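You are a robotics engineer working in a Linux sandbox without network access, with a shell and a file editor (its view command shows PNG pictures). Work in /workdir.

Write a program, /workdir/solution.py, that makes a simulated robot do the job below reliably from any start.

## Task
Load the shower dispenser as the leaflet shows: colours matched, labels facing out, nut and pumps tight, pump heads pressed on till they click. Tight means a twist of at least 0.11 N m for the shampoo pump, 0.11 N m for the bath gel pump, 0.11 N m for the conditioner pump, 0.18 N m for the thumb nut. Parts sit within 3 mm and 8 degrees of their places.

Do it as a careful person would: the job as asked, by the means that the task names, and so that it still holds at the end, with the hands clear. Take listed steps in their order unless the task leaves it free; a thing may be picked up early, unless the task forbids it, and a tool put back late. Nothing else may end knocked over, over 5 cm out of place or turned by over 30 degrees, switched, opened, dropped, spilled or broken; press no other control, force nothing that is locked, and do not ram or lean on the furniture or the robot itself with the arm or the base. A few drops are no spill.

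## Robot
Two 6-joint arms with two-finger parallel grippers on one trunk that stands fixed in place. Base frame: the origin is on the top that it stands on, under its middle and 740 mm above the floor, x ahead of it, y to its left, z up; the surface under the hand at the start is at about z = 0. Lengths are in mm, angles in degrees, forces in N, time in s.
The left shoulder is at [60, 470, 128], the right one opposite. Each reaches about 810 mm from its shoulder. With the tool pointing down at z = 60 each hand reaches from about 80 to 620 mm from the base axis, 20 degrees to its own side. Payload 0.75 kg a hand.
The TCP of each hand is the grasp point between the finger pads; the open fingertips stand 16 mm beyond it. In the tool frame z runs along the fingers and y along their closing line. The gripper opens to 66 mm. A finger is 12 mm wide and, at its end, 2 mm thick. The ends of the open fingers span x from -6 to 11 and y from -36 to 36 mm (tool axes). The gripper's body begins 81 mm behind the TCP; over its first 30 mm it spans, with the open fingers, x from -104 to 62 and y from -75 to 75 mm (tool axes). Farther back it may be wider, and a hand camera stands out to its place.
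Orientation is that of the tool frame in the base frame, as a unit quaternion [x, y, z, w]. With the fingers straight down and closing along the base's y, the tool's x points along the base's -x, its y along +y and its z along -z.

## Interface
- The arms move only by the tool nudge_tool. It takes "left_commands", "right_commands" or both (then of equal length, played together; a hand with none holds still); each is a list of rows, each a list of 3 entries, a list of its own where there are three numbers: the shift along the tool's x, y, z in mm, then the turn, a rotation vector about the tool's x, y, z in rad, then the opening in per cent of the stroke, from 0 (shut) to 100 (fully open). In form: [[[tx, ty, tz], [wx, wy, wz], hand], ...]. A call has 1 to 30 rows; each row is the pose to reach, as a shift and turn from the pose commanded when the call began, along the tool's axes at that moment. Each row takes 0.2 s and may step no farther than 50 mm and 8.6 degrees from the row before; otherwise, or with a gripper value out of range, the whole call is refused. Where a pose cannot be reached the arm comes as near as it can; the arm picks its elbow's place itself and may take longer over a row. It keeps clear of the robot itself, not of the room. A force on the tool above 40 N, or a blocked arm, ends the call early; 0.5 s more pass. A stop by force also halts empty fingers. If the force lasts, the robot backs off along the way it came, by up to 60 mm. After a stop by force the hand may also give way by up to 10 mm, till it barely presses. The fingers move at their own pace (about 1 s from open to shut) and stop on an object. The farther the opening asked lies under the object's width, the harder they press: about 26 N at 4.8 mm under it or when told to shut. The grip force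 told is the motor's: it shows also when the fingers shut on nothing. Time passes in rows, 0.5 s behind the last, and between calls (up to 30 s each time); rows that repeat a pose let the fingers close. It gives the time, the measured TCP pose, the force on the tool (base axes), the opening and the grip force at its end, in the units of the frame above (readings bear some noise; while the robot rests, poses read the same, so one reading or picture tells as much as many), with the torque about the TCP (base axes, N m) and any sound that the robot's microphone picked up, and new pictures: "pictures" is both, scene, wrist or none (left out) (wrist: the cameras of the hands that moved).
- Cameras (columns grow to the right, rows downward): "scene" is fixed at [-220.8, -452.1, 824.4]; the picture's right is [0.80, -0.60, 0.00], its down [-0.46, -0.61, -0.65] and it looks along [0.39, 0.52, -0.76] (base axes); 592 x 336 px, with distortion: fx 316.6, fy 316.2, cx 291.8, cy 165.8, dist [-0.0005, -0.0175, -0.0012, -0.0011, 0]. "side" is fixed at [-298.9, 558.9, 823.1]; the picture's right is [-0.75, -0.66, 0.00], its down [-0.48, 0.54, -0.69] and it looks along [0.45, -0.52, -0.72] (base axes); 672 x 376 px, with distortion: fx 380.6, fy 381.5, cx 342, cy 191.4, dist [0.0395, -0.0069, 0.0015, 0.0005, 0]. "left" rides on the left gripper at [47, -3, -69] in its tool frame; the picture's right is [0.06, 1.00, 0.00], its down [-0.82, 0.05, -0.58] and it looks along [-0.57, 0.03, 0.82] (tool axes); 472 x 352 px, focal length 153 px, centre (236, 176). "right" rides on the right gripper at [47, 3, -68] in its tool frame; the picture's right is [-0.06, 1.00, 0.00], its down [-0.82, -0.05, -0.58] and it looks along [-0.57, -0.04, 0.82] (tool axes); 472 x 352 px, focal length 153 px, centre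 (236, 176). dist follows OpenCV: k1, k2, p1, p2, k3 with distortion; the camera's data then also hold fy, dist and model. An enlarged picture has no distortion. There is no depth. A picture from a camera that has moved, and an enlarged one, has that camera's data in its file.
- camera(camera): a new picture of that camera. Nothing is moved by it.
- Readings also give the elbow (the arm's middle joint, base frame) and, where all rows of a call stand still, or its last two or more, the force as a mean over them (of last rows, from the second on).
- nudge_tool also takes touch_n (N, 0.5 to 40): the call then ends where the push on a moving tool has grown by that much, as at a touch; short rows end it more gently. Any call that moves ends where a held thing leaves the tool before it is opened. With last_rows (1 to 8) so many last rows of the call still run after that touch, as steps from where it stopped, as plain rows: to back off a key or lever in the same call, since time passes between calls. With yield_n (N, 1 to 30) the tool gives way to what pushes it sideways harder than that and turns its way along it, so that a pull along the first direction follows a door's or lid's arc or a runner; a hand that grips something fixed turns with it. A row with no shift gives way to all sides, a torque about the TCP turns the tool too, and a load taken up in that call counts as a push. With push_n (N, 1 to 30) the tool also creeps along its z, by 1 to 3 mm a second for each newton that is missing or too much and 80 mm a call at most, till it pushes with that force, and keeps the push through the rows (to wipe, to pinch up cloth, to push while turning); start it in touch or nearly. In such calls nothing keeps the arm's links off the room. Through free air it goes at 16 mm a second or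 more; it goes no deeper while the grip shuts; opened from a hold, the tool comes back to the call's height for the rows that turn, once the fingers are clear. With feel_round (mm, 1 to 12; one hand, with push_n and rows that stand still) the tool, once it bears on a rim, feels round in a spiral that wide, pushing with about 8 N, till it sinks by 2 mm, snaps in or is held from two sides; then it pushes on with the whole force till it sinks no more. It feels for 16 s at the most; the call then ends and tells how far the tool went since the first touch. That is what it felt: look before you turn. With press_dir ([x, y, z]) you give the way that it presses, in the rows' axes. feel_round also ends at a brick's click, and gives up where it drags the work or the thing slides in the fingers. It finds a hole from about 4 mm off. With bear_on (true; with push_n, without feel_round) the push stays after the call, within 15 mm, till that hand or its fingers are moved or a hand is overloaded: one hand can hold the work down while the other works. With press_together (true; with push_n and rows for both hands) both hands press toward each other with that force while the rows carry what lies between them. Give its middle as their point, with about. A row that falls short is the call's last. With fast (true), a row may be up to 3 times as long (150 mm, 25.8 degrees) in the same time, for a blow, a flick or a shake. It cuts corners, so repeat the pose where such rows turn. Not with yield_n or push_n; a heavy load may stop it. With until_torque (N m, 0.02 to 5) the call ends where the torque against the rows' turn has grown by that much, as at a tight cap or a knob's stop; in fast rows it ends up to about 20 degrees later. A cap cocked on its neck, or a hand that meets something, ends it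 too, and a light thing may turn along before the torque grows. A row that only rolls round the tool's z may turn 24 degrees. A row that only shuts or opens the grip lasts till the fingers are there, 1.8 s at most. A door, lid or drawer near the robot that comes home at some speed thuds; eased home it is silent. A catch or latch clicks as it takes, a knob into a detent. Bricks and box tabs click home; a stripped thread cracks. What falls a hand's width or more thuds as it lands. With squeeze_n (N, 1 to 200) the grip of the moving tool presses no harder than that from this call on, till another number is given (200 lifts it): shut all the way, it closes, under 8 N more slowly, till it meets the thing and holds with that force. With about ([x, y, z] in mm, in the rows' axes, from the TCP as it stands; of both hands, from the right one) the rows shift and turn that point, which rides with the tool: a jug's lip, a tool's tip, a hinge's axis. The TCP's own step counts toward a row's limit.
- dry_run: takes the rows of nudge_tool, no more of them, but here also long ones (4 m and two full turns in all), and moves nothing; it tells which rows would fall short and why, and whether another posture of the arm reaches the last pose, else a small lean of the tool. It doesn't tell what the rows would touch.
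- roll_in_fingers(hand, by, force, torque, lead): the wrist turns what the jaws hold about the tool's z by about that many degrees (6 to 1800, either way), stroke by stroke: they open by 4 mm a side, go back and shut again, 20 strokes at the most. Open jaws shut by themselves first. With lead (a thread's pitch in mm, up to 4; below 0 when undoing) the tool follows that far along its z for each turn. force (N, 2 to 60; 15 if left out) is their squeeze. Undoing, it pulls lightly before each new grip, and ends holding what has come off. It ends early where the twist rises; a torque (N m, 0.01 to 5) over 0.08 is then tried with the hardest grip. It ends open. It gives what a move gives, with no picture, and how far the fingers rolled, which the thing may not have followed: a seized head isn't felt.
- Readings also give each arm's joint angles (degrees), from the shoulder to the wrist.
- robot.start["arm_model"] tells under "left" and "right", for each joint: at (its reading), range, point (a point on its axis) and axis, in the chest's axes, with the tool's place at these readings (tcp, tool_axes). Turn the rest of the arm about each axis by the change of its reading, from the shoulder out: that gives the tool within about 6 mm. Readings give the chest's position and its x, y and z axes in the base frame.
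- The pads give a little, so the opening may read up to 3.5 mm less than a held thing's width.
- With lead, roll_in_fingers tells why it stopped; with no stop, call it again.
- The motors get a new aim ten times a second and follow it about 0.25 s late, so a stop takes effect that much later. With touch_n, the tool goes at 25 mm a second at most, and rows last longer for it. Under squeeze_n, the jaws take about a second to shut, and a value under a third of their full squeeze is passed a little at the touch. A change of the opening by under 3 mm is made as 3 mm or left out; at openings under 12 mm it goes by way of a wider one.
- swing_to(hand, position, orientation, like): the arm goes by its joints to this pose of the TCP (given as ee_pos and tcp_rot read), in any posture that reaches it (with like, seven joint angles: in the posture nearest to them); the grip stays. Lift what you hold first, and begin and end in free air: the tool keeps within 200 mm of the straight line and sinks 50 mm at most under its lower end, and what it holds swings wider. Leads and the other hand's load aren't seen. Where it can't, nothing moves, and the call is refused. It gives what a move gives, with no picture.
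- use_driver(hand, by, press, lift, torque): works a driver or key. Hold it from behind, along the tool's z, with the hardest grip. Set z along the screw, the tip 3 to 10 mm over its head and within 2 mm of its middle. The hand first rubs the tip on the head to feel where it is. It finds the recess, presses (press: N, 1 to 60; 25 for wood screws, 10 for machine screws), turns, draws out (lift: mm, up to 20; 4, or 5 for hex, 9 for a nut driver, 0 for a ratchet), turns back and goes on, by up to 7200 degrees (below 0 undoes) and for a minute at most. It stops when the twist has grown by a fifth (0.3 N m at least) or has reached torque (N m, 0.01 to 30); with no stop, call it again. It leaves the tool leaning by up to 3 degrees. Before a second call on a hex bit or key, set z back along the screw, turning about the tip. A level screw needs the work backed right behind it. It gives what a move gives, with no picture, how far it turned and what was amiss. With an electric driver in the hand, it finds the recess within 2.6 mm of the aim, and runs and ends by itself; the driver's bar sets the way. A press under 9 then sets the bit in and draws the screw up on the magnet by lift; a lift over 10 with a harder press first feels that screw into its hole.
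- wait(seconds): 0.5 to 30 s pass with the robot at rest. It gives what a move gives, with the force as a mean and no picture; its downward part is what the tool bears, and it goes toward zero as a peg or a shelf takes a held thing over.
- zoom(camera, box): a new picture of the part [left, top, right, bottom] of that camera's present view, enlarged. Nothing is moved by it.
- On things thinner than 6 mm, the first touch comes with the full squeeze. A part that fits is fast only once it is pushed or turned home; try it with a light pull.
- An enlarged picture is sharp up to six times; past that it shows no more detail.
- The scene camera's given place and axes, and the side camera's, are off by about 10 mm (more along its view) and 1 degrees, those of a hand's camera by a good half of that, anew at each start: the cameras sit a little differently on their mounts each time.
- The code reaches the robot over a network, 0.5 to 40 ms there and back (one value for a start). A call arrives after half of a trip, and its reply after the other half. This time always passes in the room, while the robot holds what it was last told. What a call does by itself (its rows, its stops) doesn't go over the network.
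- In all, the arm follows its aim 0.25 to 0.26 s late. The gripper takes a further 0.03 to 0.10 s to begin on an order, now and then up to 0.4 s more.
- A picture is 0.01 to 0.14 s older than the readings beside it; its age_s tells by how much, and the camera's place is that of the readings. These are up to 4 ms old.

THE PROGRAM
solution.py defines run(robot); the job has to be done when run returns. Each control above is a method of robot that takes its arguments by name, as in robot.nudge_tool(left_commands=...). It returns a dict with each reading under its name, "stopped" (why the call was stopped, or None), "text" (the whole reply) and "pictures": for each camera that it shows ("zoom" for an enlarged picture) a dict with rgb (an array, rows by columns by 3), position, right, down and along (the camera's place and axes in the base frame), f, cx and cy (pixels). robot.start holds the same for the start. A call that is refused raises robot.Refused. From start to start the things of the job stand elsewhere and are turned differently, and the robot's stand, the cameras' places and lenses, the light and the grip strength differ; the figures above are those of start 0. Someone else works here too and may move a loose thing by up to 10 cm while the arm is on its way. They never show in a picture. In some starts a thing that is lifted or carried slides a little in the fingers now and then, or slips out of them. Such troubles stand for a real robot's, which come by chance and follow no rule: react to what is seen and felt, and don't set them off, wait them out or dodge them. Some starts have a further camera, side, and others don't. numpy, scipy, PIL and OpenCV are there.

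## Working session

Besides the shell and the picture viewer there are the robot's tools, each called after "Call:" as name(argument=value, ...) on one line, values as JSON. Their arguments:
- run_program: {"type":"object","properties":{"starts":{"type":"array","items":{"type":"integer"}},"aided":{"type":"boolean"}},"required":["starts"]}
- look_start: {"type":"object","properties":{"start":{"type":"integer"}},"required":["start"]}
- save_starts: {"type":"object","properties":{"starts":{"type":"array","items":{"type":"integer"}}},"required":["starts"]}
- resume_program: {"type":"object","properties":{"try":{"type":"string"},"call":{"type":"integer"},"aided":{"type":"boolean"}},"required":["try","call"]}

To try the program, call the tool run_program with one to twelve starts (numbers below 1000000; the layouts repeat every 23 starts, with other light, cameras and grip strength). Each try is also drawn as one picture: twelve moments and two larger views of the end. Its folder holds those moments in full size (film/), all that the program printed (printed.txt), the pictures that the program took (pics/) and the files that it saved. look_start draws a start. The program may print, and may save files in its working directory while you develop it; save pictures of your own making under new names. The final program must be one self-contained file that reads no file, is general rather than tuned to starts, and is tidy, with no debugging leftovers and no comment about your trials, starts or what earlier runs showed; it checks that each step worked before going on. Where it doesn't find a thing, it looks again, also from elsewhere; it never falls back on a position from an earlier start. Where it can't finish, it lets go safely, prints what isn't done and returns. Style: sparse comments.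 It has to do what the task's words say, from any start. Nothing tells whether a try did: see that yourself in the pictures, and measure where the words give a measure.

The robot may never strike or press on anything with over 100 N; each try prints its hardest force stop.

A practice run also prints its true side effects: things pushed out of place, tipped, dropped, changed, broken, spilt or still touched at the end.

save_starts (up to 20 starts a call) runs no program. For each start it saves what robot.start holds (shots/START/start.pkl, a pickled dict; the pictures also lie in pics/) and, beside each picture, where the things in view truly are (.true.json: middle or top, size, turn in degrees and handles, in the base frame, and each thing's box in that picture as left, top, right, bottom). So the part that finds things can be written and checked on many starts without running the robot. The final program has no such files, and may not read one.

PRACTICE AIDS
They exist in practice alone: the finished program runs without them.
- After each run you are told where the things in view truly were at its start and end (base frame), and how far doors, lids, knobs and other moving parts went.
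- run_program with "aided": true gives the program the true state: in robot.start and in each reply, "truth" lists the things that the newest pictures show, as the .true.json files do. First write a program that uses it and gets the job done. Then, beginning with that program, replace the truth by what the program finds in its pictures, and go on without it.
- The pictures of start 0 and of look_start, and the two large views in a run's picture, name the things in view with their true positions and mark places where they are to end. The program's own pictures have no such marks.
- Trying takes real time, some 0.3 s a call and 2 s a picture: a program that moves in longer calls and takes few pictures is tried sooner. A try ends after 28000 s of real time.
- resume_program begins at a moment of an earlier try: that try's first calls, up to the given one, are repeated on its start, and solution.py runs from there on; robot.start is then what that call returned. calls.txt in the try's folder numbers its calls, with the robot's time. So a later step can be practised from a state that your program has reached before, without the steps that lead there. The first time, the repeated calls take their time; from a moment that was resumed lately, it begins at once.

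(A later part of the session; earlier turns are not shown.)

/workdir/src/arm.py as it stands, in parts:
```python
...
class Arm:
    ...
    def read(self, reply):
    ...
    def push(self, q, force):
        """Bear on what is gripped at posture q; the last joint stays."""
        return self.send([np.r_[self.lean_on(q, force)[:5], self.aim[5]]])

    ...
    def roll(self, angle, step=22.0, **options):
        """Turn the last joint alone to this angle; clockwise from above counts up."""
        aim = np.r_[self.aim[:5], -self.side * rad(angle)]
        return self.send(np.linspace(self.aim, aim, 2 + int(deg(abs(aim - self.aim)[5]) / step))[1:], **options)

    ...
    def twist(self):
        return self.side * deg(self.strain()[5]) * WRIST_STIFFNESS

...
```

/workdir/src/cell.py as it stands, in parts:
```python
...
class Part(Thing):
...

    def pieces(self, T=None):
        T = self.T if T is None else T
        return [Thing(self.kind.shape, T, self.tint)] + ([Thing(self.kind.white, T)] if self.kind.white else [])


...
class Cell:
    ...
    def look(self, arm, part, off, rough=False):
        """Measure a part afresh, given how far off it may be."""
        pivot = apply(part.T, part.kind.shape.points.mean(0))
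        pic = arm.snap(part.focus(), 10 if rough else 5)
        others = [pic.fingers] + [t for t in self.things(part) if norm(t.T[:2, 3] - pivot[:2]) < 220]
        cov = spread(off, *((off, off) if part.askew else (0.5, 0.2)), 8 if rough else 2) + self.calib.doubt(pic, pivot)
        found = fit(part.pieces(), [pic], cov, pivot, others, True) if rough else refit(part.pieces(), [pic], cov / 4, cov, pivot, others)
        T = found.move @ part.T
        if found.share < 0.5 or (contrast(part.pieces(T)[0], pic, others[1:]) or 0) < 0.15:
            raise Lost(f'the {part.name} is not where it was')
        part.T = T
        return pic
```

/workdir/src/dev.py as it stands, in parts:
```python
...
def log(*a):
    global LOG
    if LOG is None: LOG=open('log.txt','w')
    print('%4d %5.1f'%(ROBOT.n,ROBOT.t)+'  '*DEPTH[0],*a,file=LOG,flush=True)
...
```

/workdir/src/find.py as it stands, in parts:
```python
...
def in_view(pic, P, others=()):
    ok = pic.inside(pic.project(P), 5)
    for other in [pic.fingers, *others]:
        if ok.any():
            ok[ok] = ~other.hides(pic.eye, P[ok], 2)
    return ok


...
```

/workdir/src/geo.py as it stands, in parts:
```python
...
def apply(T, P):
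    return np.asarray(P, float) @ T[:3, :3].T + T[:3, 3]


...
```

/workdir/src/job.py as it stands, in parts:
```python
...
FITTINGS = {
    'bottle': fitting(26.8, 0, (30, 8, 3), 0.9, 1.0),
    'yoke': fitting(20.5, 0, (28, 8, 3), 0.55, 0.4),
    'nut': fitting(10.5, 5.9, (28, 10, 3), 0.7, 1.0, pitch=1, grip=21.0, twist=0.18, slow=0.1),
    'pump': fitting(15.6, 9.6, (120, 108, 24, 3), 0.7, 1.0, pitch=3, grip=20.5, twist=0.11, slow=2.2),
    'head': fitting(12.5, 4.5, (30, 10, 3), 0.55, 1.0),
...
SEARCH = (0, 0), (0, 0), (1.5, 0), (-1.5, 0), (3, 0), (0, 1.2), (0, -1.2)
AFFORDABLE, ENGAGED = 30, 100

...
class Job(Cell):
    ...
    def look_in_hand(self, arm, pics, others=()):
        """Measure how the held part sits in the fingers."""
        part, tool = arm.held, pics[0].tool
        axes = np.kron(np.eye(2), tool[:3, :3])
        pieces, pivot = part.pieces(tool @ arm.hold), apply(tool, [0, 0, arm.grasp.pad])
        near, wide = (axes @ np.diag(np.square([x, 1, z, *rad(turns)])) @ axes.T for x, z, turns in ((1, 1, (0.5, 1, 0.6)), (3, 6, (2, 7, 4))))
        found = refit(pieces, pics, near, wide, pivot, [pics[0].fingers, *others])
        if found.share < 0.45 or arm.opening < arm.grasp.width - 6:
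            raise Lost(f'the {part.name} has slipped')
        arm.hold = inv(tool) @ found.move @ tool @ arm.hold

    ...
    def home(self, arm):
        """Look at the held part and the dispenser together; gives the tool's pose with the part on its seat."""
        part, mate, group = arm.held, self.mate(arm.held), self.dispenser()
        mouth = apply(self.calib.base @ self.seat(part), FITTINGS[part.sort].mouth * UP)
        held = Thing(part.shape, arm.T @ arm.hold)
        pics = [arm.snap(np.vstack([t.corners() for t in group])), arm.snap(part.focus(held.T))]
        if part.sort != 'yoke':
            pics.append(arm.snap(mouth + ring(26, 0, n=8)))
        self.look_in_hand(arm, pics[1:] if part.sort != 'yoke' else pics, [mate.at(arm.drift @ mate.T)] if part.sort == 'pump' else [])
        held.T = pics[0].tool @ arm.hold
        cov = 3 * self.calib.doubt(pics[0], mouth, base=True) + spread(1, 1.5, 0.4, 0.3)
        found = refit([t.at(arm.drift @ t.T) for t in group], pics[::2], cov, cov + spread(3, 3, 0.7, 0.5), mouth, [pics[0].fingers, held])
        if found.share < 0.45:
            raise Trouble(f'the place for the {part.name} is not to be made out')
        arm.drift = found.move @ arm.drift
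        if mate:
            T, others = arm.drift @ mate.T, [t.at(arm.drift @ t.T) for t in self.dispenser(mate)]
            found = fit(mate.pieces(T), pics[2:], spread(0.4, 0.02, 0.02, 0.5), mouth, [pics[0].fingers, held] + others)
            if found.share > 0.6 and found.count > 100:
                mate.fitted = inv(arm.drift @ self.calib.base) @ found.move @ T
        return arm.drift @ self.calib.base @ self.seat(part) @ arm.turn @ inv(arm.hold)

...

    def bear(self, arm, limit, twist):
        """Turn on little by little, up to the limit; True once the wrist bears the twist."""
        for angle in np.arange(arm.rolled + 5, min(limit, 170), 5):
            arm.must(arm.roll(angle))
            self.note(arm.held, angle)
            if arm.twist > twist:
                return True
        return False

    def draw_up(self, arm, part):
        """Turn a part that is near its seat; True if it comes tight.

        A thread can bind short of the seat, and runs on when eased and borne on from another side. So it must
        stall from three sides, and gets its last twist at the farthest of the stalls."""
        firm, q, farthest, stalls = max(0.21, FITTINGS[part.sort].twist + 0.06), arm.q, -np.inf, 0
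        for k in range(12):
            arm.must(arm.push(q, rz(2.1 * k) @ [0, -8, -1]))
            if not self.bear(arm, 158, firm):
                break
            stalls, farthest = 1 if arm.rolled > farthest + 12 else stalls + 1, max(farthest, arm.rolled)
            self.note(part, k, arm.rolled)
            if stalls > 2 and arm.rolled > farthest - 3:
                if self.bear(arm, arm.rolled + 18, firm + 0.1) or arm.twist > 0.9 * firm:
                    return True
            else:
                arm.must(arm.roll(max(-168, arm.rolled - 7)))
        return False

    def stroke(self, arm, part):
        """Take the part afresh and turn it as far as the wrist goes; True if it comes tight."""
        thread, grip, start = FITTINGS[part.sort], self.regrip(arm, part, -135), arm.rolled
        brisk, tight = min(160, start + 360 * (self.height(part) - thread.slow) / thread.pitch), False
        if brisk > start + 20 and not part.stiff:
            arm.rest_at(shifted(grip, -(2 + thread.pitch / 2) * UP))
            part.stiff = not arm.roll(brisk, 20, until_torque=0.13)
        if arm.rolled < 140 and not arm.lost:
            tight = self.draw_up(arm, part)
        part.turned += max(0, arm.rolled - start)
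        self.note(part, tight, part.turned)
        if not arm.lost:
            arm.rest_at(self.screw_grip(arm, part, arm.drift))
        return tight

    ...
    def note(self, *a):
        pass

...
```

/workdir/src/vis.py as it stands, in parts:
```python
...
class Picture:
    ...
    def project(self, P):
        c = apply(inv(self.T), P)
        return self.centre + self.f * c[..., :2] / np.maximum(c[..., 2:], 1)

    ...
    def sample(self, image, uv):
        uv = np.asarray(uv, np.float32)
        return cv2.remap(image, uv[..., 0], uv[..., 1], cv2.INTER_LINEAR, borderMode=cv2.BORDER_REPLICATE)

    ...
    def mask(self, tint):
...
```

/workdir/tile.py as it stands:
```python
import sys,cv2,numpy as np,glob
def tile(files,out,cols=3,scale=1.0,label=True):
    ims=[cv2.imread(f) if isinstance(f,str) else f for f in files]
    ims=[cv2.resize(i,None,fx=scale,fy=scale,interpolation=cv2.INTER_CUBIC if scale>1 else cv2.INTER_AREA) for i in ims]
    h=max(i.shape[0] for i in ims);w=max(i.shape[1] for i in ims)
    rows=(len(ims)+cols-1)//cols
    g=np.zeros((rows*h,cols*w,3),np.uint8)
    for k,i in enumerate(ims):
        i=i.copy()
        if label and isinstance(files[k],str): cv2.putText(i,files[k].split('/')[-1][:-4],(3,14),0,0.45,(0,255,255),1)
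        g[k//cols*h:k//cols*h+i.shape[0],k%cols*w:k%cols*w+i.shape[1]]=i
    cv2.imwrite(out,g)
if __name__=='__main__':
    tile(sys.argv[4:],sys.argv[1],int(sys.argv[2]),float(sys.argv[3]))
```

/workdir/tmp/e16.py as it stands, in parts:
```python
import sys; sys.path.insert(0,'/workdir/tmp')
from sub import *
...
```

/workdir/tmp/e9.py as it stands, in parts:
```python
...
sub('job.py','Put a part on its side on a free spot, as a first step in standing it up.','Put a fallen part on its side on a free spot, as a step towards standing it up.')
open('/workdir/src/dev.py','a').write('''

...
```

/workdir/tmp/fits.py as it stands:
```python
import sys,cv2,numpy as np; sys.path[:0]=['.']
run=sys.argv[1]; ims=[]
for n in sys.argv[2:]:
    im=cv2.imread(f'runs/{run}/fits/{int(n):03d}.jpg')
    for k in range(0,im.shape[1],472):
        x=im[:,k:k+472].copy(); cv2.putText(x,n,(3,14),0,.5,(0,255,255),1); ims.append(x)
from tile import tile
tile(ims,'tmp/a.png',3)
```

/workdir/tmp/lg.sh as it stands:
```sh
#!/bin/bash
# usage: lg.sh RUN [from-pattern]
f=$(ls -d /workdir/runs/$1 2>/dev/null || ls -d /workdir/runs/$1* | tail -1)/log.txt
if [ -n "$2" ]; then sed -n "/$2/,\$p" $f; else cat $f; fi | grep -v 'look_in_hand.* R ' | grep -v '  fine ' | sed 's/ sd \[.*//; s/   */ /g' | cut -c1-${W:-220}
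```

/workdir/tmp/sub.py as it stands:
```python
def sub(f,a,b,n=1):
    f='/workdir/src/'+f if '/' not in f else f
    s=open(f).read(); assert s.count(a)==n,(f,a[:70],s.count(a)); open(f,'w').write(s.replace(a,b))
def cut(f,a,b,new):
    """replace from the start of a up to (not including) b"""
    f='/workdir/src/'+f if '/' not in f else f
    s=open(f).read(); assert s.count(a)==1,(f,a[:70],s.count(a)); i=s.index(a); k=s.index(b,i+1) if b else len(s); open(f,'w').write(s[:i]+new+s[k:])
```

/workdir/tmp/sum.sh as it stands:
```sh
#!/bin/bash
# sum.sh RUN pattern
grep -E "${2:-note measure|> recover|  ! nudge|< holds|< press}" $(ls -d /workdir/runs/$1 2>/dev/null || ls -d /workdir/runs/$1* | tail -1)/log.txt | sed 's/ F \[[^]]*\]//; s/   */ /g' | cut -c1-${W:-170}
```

```bash
cd /workdir; cat > tmp/e17.py <<'E'
import sys; sys.path.insert(0,'/workdir/tmp')
from sub import *
cut('job.py','    def bear(self, arm, limit, twist):','    def stroke(','''    def bear(self, arm, limit, twist):
        """Turn on little by little, up to the limit; True once the wrist bears the twist."""
        angle = arm.rolled + 1
        while arm.twist < twist:
            angle += 5 if arm.twist < 0.12 else 3
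            if angle > min(limit, 170) or not arm.roll(angle):
                return False
            self.note(arm.held, angle)
        return True

    def draw_up(self, arm, part):
        """Turn a part that is near its seat; True if it comes tight.

        A thread can bind short of the seat, and runs on when eased and borne on from another side. So it must
        stall from three sides, and gets its last twist at the farthest of the stalls."""
        firm, q, farthest, stalls = max(0.21, FITTINGS[part.sort].twist + 0.06), arm.q, -np.inf, 0
        for k in range(12):
            if arm.lost or not (arm.push(q, rz(2.1 * k) @ [0, -8, -1]) and self.bear(arm, 160, firm)):
                break
            stalls, farthest = 1 if arm.rolled > farthest + 12 else stalls + 1, max(farthest, arm.rolled)
            self.note(part, k, arm.rolled)
            if stalls < 3 or arm.rolled < farthest - stalls:
                arm.roll(max(-168, arm.rolled - 7))
            elif self.bear(arm, arm.rolled + 18, LAST_TWIST) or arm.twist > 0.9 * firm:
                return True
        return False

''')
sub('job.py','AFFORDABLE, ENGAGED = 30, 100','AFFORDABLE, ENGAGED, LAST_TWIST = 30, 100, 0.3')
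sub('cell.py','''    def pieces(self, T=None):''','''    def lacks_spout(self, T, pic, others):
        """A head's round body fits at any turn; this tells a wrong one."""
        P = apply(T, np.linspace([-17, 0, 16.5], [-31, 0, 16.5], 8))
        P = P[in_view(pic, P, others)]
        return self.sort == 'head' and len(P) > 2 and pic.sample(pic.mask(self.tint), pic.project(P)[None]).mean() < 0.15

    def pieces(self, T=None):''')
sub('cell.py','''or 0) < 0.15:
            raise Lost''','''or 0) < 0.15 or part.lacks_spout(T, pic, others[1:]):
            raise Lost''')
sub('job.py','''        if found.share < 0.45:
            raise (Trouble if part.turned''','''        if found.share < 0.45 or any(part.lacks_spout(found.move @ part.T, pic, others) for pic in part.shots):
            raise (Trouble if part.turned''')
s=open('/workdir/src/dev.py').read()
s+='''
_ls=Part.lacks_spout
def ls(p,T,pic,others):
    if p.sort=='head':
        P=apply(T,np.linspace([-17,0,16.5],[-31,0,16.5],8)); P=P[in_view(pic,P,others)]
        log('spout',p.tint,len(P),'%.2f'%(pic.sample(pic.mask(p.tint),pic.project(P)[None]).mean() if len(P) else -1))
    return _ls(p,T,pic,others)
Part.lacks_spout=ls
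'''
open('/workdir/src/dev.py','w').write(s)
E
python tmp/e17.py; W=160 tmp/lg.sh 047_start23 '> slide_in' | grep -v 'fit#' | sed -n '/bring nut/,/recover nut/p' | tail -32; W=200 tmp/sum.sh 047_start33 '> relay|< plan_to_seat|> take|set_down' | sed -n '8,18p'; for d in runs/047*; do grep -h 'TRUTH\|leaflet' $d/log.txt | head -1; done
```

```text
1395 1163.5 < go right T([ 154.2 -193.6 63.5] y-170 l170) q[ 77. -5. 130. -12. 52. 75.]
1398 1165.1 < settle True [-0.4 0.9 1.7 | 0.1 0.1 -0.1]
1401 1166.9 < settle True [0.9 0.6 0.7 | -0.1 -0.1 -0.3]
1405 1169.1 < settle True [-0.2 -0.2 -0.1 | -0.0 0.2 0.2]
1406 1170.2 < set_opening 0.0 -> 23.6 26N
1411 1174.3 < go right T([166. -8.3 209.2] y-150 l170) q[80. 18. 70. -8. 85. 50.]
1411 1174.3 > line_up right (10, 3) [0. 0. 0.]
1414 1174.3 < home miss [0.4 0.8 -41.1 | -0.2 -0.1 -0.1] hold T([ 5.7 -0.1 24.4] y-150 l170) op 23.6
1417 1178.2 < settle True [-0.5 0.4 0.8 | 0.0 0.0 -0.1]
1420 1178.2 < home miss [-0.3 0.4 -21.6 | 0.0 0.2 -0.1] hold T([ 5.7 -0.1 24.4] y-150 l170) op 23.6
1427 1184.5 < settle True [0.2 0.1 -0.5 | -0.0 0.1 -0.0]
1430 1184.5 < home miss [0.3 0.2 -15.9 | 0.0 0.1 -0.0] hold T([ 5.7 -0.1 24.4] y-150 l170) op 23.6
1430 1184.5 > slide_in right T([166.8 -7.4 167.6] y-150 l170)
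1431 1187.1 note slide_in 7.75 8.65 tq -0.02 tw 0.06 F [0.2, 1.7, 7.2]
1432 1188.0 note slide_in 3.0 5.78 tq 0.0 tw 0.07 F [0.2, -0.8, 7.5]
1432 1188.0 < slide_in True
1432 1188.0 > press right T([166.8 -7.4 167.6] y-150 l170)
1433 1188.9 note press 3.0 3.95 tq 0.02 tw 0.05 F [-0.4, -1.0, 12.0]
1434 1189.8 note press 6.0 3.47 tq -0.01 tw 0.04 F [-0.1, 3.1, 18.2]
1435 1190.8 ! nudge_tool None ['heard: snap']
1435 1190.8 note press 9.0 -0.76 tq -0.02 tw -0.01 F [-0.7, 1.3, 16.2]
1436 1191.7 note press 12.0 -0.87 tq -0.05 tw -0.01 F [0.9, 8.9, 21.0]
1436 1191.7 < press True
1436 1191.7 > let_go right 45
1438 1194.6 < set_opening 33.2 -> 33.4 0N
1439 1195.7 > check right conditioner head 0 2.2
1439 1195.7 > measure right conditioner head 0
1444 1199.3 < go right T([134.1 -11.2 269. ] y180 l150) q[ 93. 22. 58. -31. 101. 88.]
1446 1199.3 note measure 0.89 [ 0.24 -0.04 -0.73] [-0.16 0.05 -0.25] tq 0.16 tw -0.00 F [1.3, -13.8, -6.6]
1446 1199.3 == done conditioner head
1446 1199.3 == checkpoint head_pink call 1446
1449 1205.3 < go right T([ 290. -450. 320.] y180 l180) q[ 5. -22. 94. 0. 107. 5.]
 263 186.9 > take right yoke {T([-0. 28.6 16. ] y90 l180), 40, 14, T([0. 0. 0.] y0 l0)}
 317 227.6 < plan_to_seat {8.1, left, {T([-2.3 0.6 18. ] y-15 l180), 26.4, 8, T([0. 0. 0.] y0 l0)}, T([ 88.4 -47.4 118.5] y-165 l0)}
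 317 227.6 > take left nut {T([-2.3 0.6 18. ] y-15 l180), 26.4, 8, T([0. 0. 0.] y0 l0)}
 785 648.2 < plan_to_seat None
 785 648.2 > relay shampoo pump
 787 648.2 < plan_to_seat {38.7, left, {T([ 0.5 -1.9 19.6] y-75 l153), 31, 9, T([0. 0. 0.] y0 l0)}, T([ 140.2 -107.6 118.4] y-180 l0)}
 787 648.2 > take left shampoo pump {T([ 0.5 -1.9 19.6] y-75 l153), 31, 9, T([0. 0. 0.] y0 l0)}
 973 824.2 < plan_to_seat {15.9, left, {T([ 0.2 0.8 19.8] y-105 l170), 31, 9, T([0. 0. 0.] y0 l0)}, T([140.5 -47.8 118.4] y-150 l0)}
 973 824.2 > take left bath gel pump {T([ 0.2 0.8 19.8] y-105 l170), 31, 9, T([0. 0. 0.] y0 l0)}
1191 1010.2 < plan_to_seat {10.1, left, {T([ 1.7 1.7 19.5] y-135 l180), 31, 9, T([0. 0. 0.] y0 l0)}, T([140.2 12. 118.4] y-120 l0)}
1191 1010.2 > take left conditioner pump {T([ 1.7 1.7 19.5] y-135 l180), 31, 9, T([0. 0. 0.] y0 l0)}
```

```bash
cd /workdir; W=180 tmp/lg.sh 047_start23 '> take left nut' | head -62 | cut -c1-180; tail -3 runs/047_start23/printed.txt
```

```text
the nut is not to be seen on the dispenser
ok real 1578 in calls 1470 21:59:19
```

```bash
cd /workdir; W=180 tmp/lg.sh 047_start23 '> bring nut' | head -62 | cut -c1-180
```

```text
 326 226.2 > bring nut
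 326 226.2 > inspect nut
 329 230.6 < go left T([290. 450. 320.] y180 l180) q[ 5. -22. 94. -0. 108. 5.]
 332 234.7 < go right T([166.9 -72.7 127.4] y-105 l165) q[75. 23. 80. -0. 93. -0.]
 333 234.7 fit#118 look brass R 0.96 n248 [0.4 1.3 1.1 | 0.1 -0.0 -0.8]
 334 234.7 fit#119 look brass 0.96 n249 [-0.0 0.0 0.3 | 0.0 -0.0 0.0]
 337 234.7 < plan_to_seat {17.9, right, {T([-3.6 1. 17.5] y-15 l170), 26.4, 8, T([0. 0. 0.] y0 l0)}, T([216.4 50.6 118.5] y15 l0)}
 337 234.7 > take right nut {T([-3.6 1. 17.5] y-15 l170), 26.4, 8, T([0. 0. 0.] y0 l0)}
 340 241.1 < go right T([155.1 -98.2 59. ] y26 l170) q[ 80. 9. 113. -10. 52. -121.]
 341 241.1 fit#120 look brass 0.85 n359 [-0.4 -0.2 -0.2 | -0.0 0.0 0.2]
 341 241.1 fit#121 look brass R 0.88 n361 [-0.4 -0.2 -0.1 | -0.1 0.1 0.5]
 342 241.9 < settle True [-0.6 1.2 1.0 | 0.1 0.1 0.0]
 343 241.9 fit#122 look brass 0.82 n392 [0.1 -0.1 -0.0 | -0.0 0.0 -0.1]
 343 241.9 fit#123 look brass R 0.83 n395 [0.1 -0.0 0.1 | -0.0 0.1 -0.3]
 344 243.0 < settle True [-0.0 1.0 0.8 | 0.1 0.2 -0.1]
 345 243.0 fit#124 look brass 0.72 n476 [0.2 0.0 -0.6 | -0.1 0.0 -0.2]
 345 243.0 fit#125 look brass R 0.71 n476 [0.2 0.0 -0.6 | -0.2 0.2 -0.0]
 351 247.4 < settle False [-0.3 0.2 1.3 | 0.1 0.2 0.3]
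 352 248.6 < set_opening 0.0 -> 25.6 26N
 354 249.9 fit#126 look_in_hand brass 0.64 n373 [-1.7 -0.8 -1.4 | -0.4 1.0 -0.1]
 357 252.7 < go right T([214.8 50.6 174.6] y0 l169) q[ 77. 40. 39. -11. 98. -105.]
 357 252.7 > line_up right (10, 3) [0. 0. 0.]
 360 252.7 fit#128 look_in_hand brass 0.57 n784 [-0.2 0.1 -0.4 | 0.1 4.8 -0.0]
 360 252.7 fit#130 home None 0.94 n636 [-1.3 1.0 0.1 | -0.0 -0.9 -0.1]
 360 252.7 < home miss [-0.6 1.3 -37.5 | -0.0 -5.8 -0.1] hold T([-2.9 -0.3 17.8] y-16 l164) op 25.6
 368 259.2 < settle True [-0.5 0.4 0.8 | 0.1 0.5 -0.1]
 371 259.2 fit#131 look_in_hand brass 0.58 n812 [-0.2 -0.0 -0.4 | -0.0 3.5 -0.2]
 371 259.2 fit#133 home None 0.92 n513 [0.5 -0.3 -0.0 | -0.0 0.1 -0.0]
 371 259.2 < home miss [0.8 0.1 -19.3 | 0.1 -2.9 0.1] hold T([-3.9 -0.2 17.9] y-16 l160) op 25.6
 374 261.6 < settle True [0.8 0.1 0.1 | 0.6 -0.2 0.1]
 377 261.6 fit#134 look_in_hand brass 0.65 n818 [0.2 0.0 0.5 | 0.0 -2.8 -0.2]
 377 261.6 fit#136 home None 0.91 n487 [0.5 0.3 0.7 | 0.1 0.0 -0.0]
 377 261.6 fit#137 home None R 0.90 n491 [0.5 0.3 0.7 | 0.0 0.0 -0.0]
 377 261.6 < home miss [0.5 0.3 -20.2 | 0.6 2.6 0.3] hold T([-3. -0.2 17.7] y-15 l163) op 25.6
 379 263.8 < settle True [-0.8 -0.3 -0.0 | -0.3 0.3 -0.1]
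 382 263.8 fit#138 look_in_hand brass 0.58 n817 [-0.4 0.0 -0.7 | 0.1 4.1 -0.2]
 382 263.8 fit#140 home None 0.89 n508 [-0.3 -0.1 -0.3 | -0.0 0.1 0.0]
 382 263.8 fit#141 home None R 0.89 n511 [-0.3 -0.1 -0.3 | -0.1 0.1 0.1]
 382 263.8 < home miss [0.0 -0.4 -20.1 | -0.4 -3.7 0.2] hold T([-4.3 -0.3 18. ] y-16 l159) op 25.6
 383 265.0 < settle True [0.7 -0.2 -1.2 | 0.2 -0.4 0.0]
 386 265.0 fit#142 look_in_hand brass 0.65 n826 [0.2 -0.0 0.5 | 0.1 -3.4 -0.1]
 386 265.0 fit#144 home None 0.94 n467 [0.3 0.0 0.2 | 0.0 -0.0 -0.1]
 386 265.0 < home miss [0.2 -0.2 -22.0 | 0.1 3.0 0.1] hold T([-3.3 -0.3 17.8] y-15 l162) op 25.6
 392 269.6 < settle True [-0.1 -0.1 0.3 | -0.1 -0.1 -0.1]
 395 269.6 fit#145 look_in_hand brass 0.57 n801 [-0.2 0.0 -0.5 | -0.1 3.2 -0.1]
 395 269.6 fit#147 home None 0.90 n507 [-0.1 -0.2 -0.2 | -0.0 0.0 0.1]
 395 269.6 fit#148 home None R 0.89 n507 [-0.1 -0.2 -0.2 | -0.0 0.1 0.1]
 395 269.6 < home miss [0.5 -0.3 -12.9 | -0.1 -3.2 0.0] hold T([-4.2 -0.3 18. ] y-15 l159) op 25.6
 398 272.3 < settle True [0.4 0.2 0.3 | 0.7 -0.1 0.2]
 401 272.3 fit#149 look_in_hand brass 0.64 n799 [0.1 -0.0 0.4 | 0.0 -3.3 -0.0]
 401 272.3 fit#151 home None 0.93 n464 [0.1 0.2 0.1 | 0.1 -0.0 -0.1]
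 401 272.3 < home miss [-0.3 0.4 -13.4 | 0.7 3.2 0.2] hold T([-3.3 -0.3 18. ] y-15 l163) op 25.6
 403 274.3 < settle True [-0.4 -0.2 0.1 | -0.3 0.2 -0.0]
 406 274.3 fit#152 look_in_hand brass 0.59 n802 [-0.2 0.0 -0.3 | -0.0 3.4 -0.2]
 406 274.3 fit#154 home None 0.90 n493 [0.1 -0.2 -0.0 | -0.1 0.0 0.0]
 406 274.3 fit#155 home None R 0.90 n495 [0.1 -0.2 -0.1 | -0.1 0.0 0.0]
 406 274.3 < home miss [0.6 -0.4 -13.2 | -0.4 -3.2 0.2] hold T([-4.2 -0.3 18. ] y-15 l159) op 25.6
 409 277.0 < settle True [-0.2 0.4 0.0 | 0.2 -0.0 0.2]
 412 277.0 fit#156 look_in_hand brass 0.63 n798 [0.2 -0.0 0.4 | 0.0 -3.6 0.0]
 412 277.0 fit#158 home None 0.95 n440 [0.0 0.1 0.1 | 0.2 -0.0 -0.1]
 412 277.0 < home miss [-1.1 0.5 -13.9 | 0.3 3.5 0.2] hold T([-3.2 -0.3 17.9] y-15 l163) op 25.6
 412 277.0 > slide_in right T([213.9 51.3 137.1] y1 l162)
```

```bash
cd /workdir; python tmp/fits.py 047_start23 124 126 131 134;  W=180 tmp/lg.sh 047_start23 ' 412  *277.0.*> slide_in' | head -22 | cut -c1-180; for d in runs/047*; do echo -n "$(basename $d) "; sed -n '/> bring nut/,/> screw nut/p' $d/log.txt | grep -E 'look_in_hand brass  ' | awk '{printf "%s:%s ", $6, $(13)}' | cut -c1-200; echo; done
```

```text
 412 277.0 > slide_in right T([213.9 51.3 137.1] y1 l162)
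 413 278.4 note slide_in 7.45 8.81 tq -0.1 tw -0.01 F [-2.5, -8.9, 1.8] [213.0, 51.0, 137.0] [127.0, 147.0] -39.0 8
 414 279.3 note slide_in 4.4 7.94 tq -0.04 tw 0.06 F [0.5, 12.1, 13.0] [214.0, 52.0, 137.0] [129.0, 145.0] -41.0 1
 414 279.3 < slide_in True
 414 279.3 > let_go right 45
 416 281.1 ! nudge_tool None ['heard: thud']
 416 281.1 < set_opening 34.4 -> 34.4 0N
 417 282.2 > check right nut 5.9 2.2
 417 282.2 > measure right nut 5.9
 419 282.2 fit#159 view None 0.97 n806 [-0.6 1.0 0.9 | -0.2 -0.6 0.1]
 422 289.0 < go right T([184.7 40.9 245.8] y174 l150) q[ 87. 40. 30. -32. 109. 82.]
 424 289.0 fit#160 view None 1.00 n421 [0.1 -0.2 0.5 | -0.2 -0.2 -0.1]
 424 289.0 fit#161 measure brass 0.00 n608 [1.1 0.5 -1.3 | -0.2 0.2 -0.0]
 424 289.0 fit#162 measure brass R 0.00 n616 [0.9 0.1 0.2 | -0.3 -2.7 -0.0]
 424 289.0 note measure 0.0 [1.07 0.52 4.6 ] [-0.15 0.18 -0. ] tq 0.12 tw 0.06 F [-0.8, -13.8, -6.0] [356.0, -18.0, 11.0] [-7.0, 29.0] 2.0 42
 424 289.0 > recover nut the nut is not to be seen on the dispenser
 425 290.0 < set_opening 65.9 -> 65.9 0N
 426 291.3 > load nut
 426 291.3 > bring nut
 429 295.8 < go right T([ 290. -450. 320.] y180 l180) q[ 5. -22. 94. -0. 108. 5.]
 432 300.1 < go left T([210.7 10. 275.1] y80 l180) q[ 72. 32. 33. -0. 114. -28.]
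 436 302.3 < go left T([295. 108.5 257.9] y69 l165) q[ 51. 9. 74. 13. 89. -59.]
047_start23 0.64:1.0 0.57:4.8 0.58:3.5 0.65:-2.8 0.58:4.1 0.65:-3.4 0.57:3.2 0.64:-3.3 0.59:3.4 0.63:-3.6 0.74:0.2 0.75:0.7 0.75:0.0 0.76:0.2 

047_start24 0.81:-0.1 0.60:0.1 0.67:-1.3 0.65:-0.5 0.67:0.3 0.70:-1.6 0.69:-0.5 

047_start25 0.81:-0.0 0.64:-0.4 0.68:0.1 0.65:0.2 0.72:0.0 0.72:0.1 

047_start26 0.79:0.1 0.61:-0.2 0.64:0.1 0.64:0.1 

047_start27 0.72:0.1 0.68:-0.2 0.73:-0.1 0.75:-0.2 

047_start28 0.84:0.3 0.60:-0.4 0.63:0.0 0.66:0.2 

047_start29 0.82:0.2 0.68:-0.1 0.69:0.1 0.70:-0.0 0.69:0.1 0.72:0.4 0.76:-1.0 

047_start30 0.85:0.8 0.64:0.4 0.61:-0.1 0.65:0.3 0.70:0.0 

047_start31 0.86:-0.1 0.74:0.7 0.79:0.0 0.78:0.3 0.81:0.4 

047_start32 0.83:0.2 0.65:-0.5 0.76:-0.3 0.74:-0.2 0.75:-0.3 

047_start33 0.75:-0.3 0.62:0.2 0.66:-0.2 0.70:-0.3 

047_start34 0.81:0.8 0.58:-0.4 0.63:-0.3 0.67:-0.5 0.72:-0.4 0.73:-0.1 
```

View /workdir/tmp/a.png

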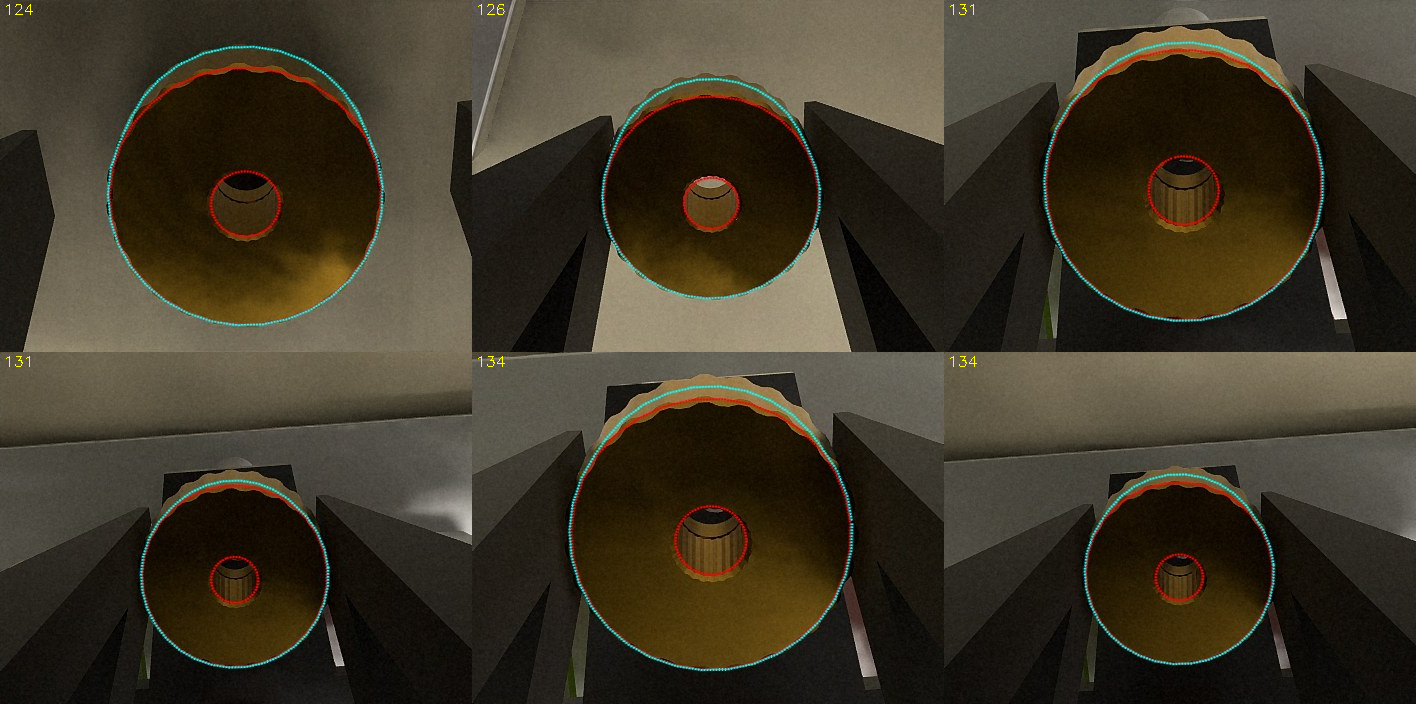

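```bash
cd /workdir; cat > tmp/e18.py <<'E'
import sys; sys.path.insert(0,'/workdir/tmp')
from sub import *
sub('job.py','''        near, wide = (axes @ np.diag(np.square([x, 1, z, *rad(turns)])) @ axes.T for x, z, turns in ((1, 1, (0.5, 1, 0.6)), (3, 6, (2, 7, 4))))
''','''        swing = 0.15 if part.sort == 'nut' else 1
        near, wide = (axes @ np.diag(np.square([x, 1, z, *rad(turns)])) @ axes.T
                      for x, z, turns in ((1, 1, (0.5, swing, 0.6)), (3, 6, (2, 7 * swing, 4))))
''')
E
python tmp/e18.py; python tmp/t_plan.py 0
```

```text
0 Pb:l0/1 Ob:l0/4 Gb:l0/1 By:l0/4 Bn:l0/14 Gp:r27/16 Op:r19/14 Pp:r0/9 Gh:r26/6 Oh:r10/2 Ph:r10/2 11s
```

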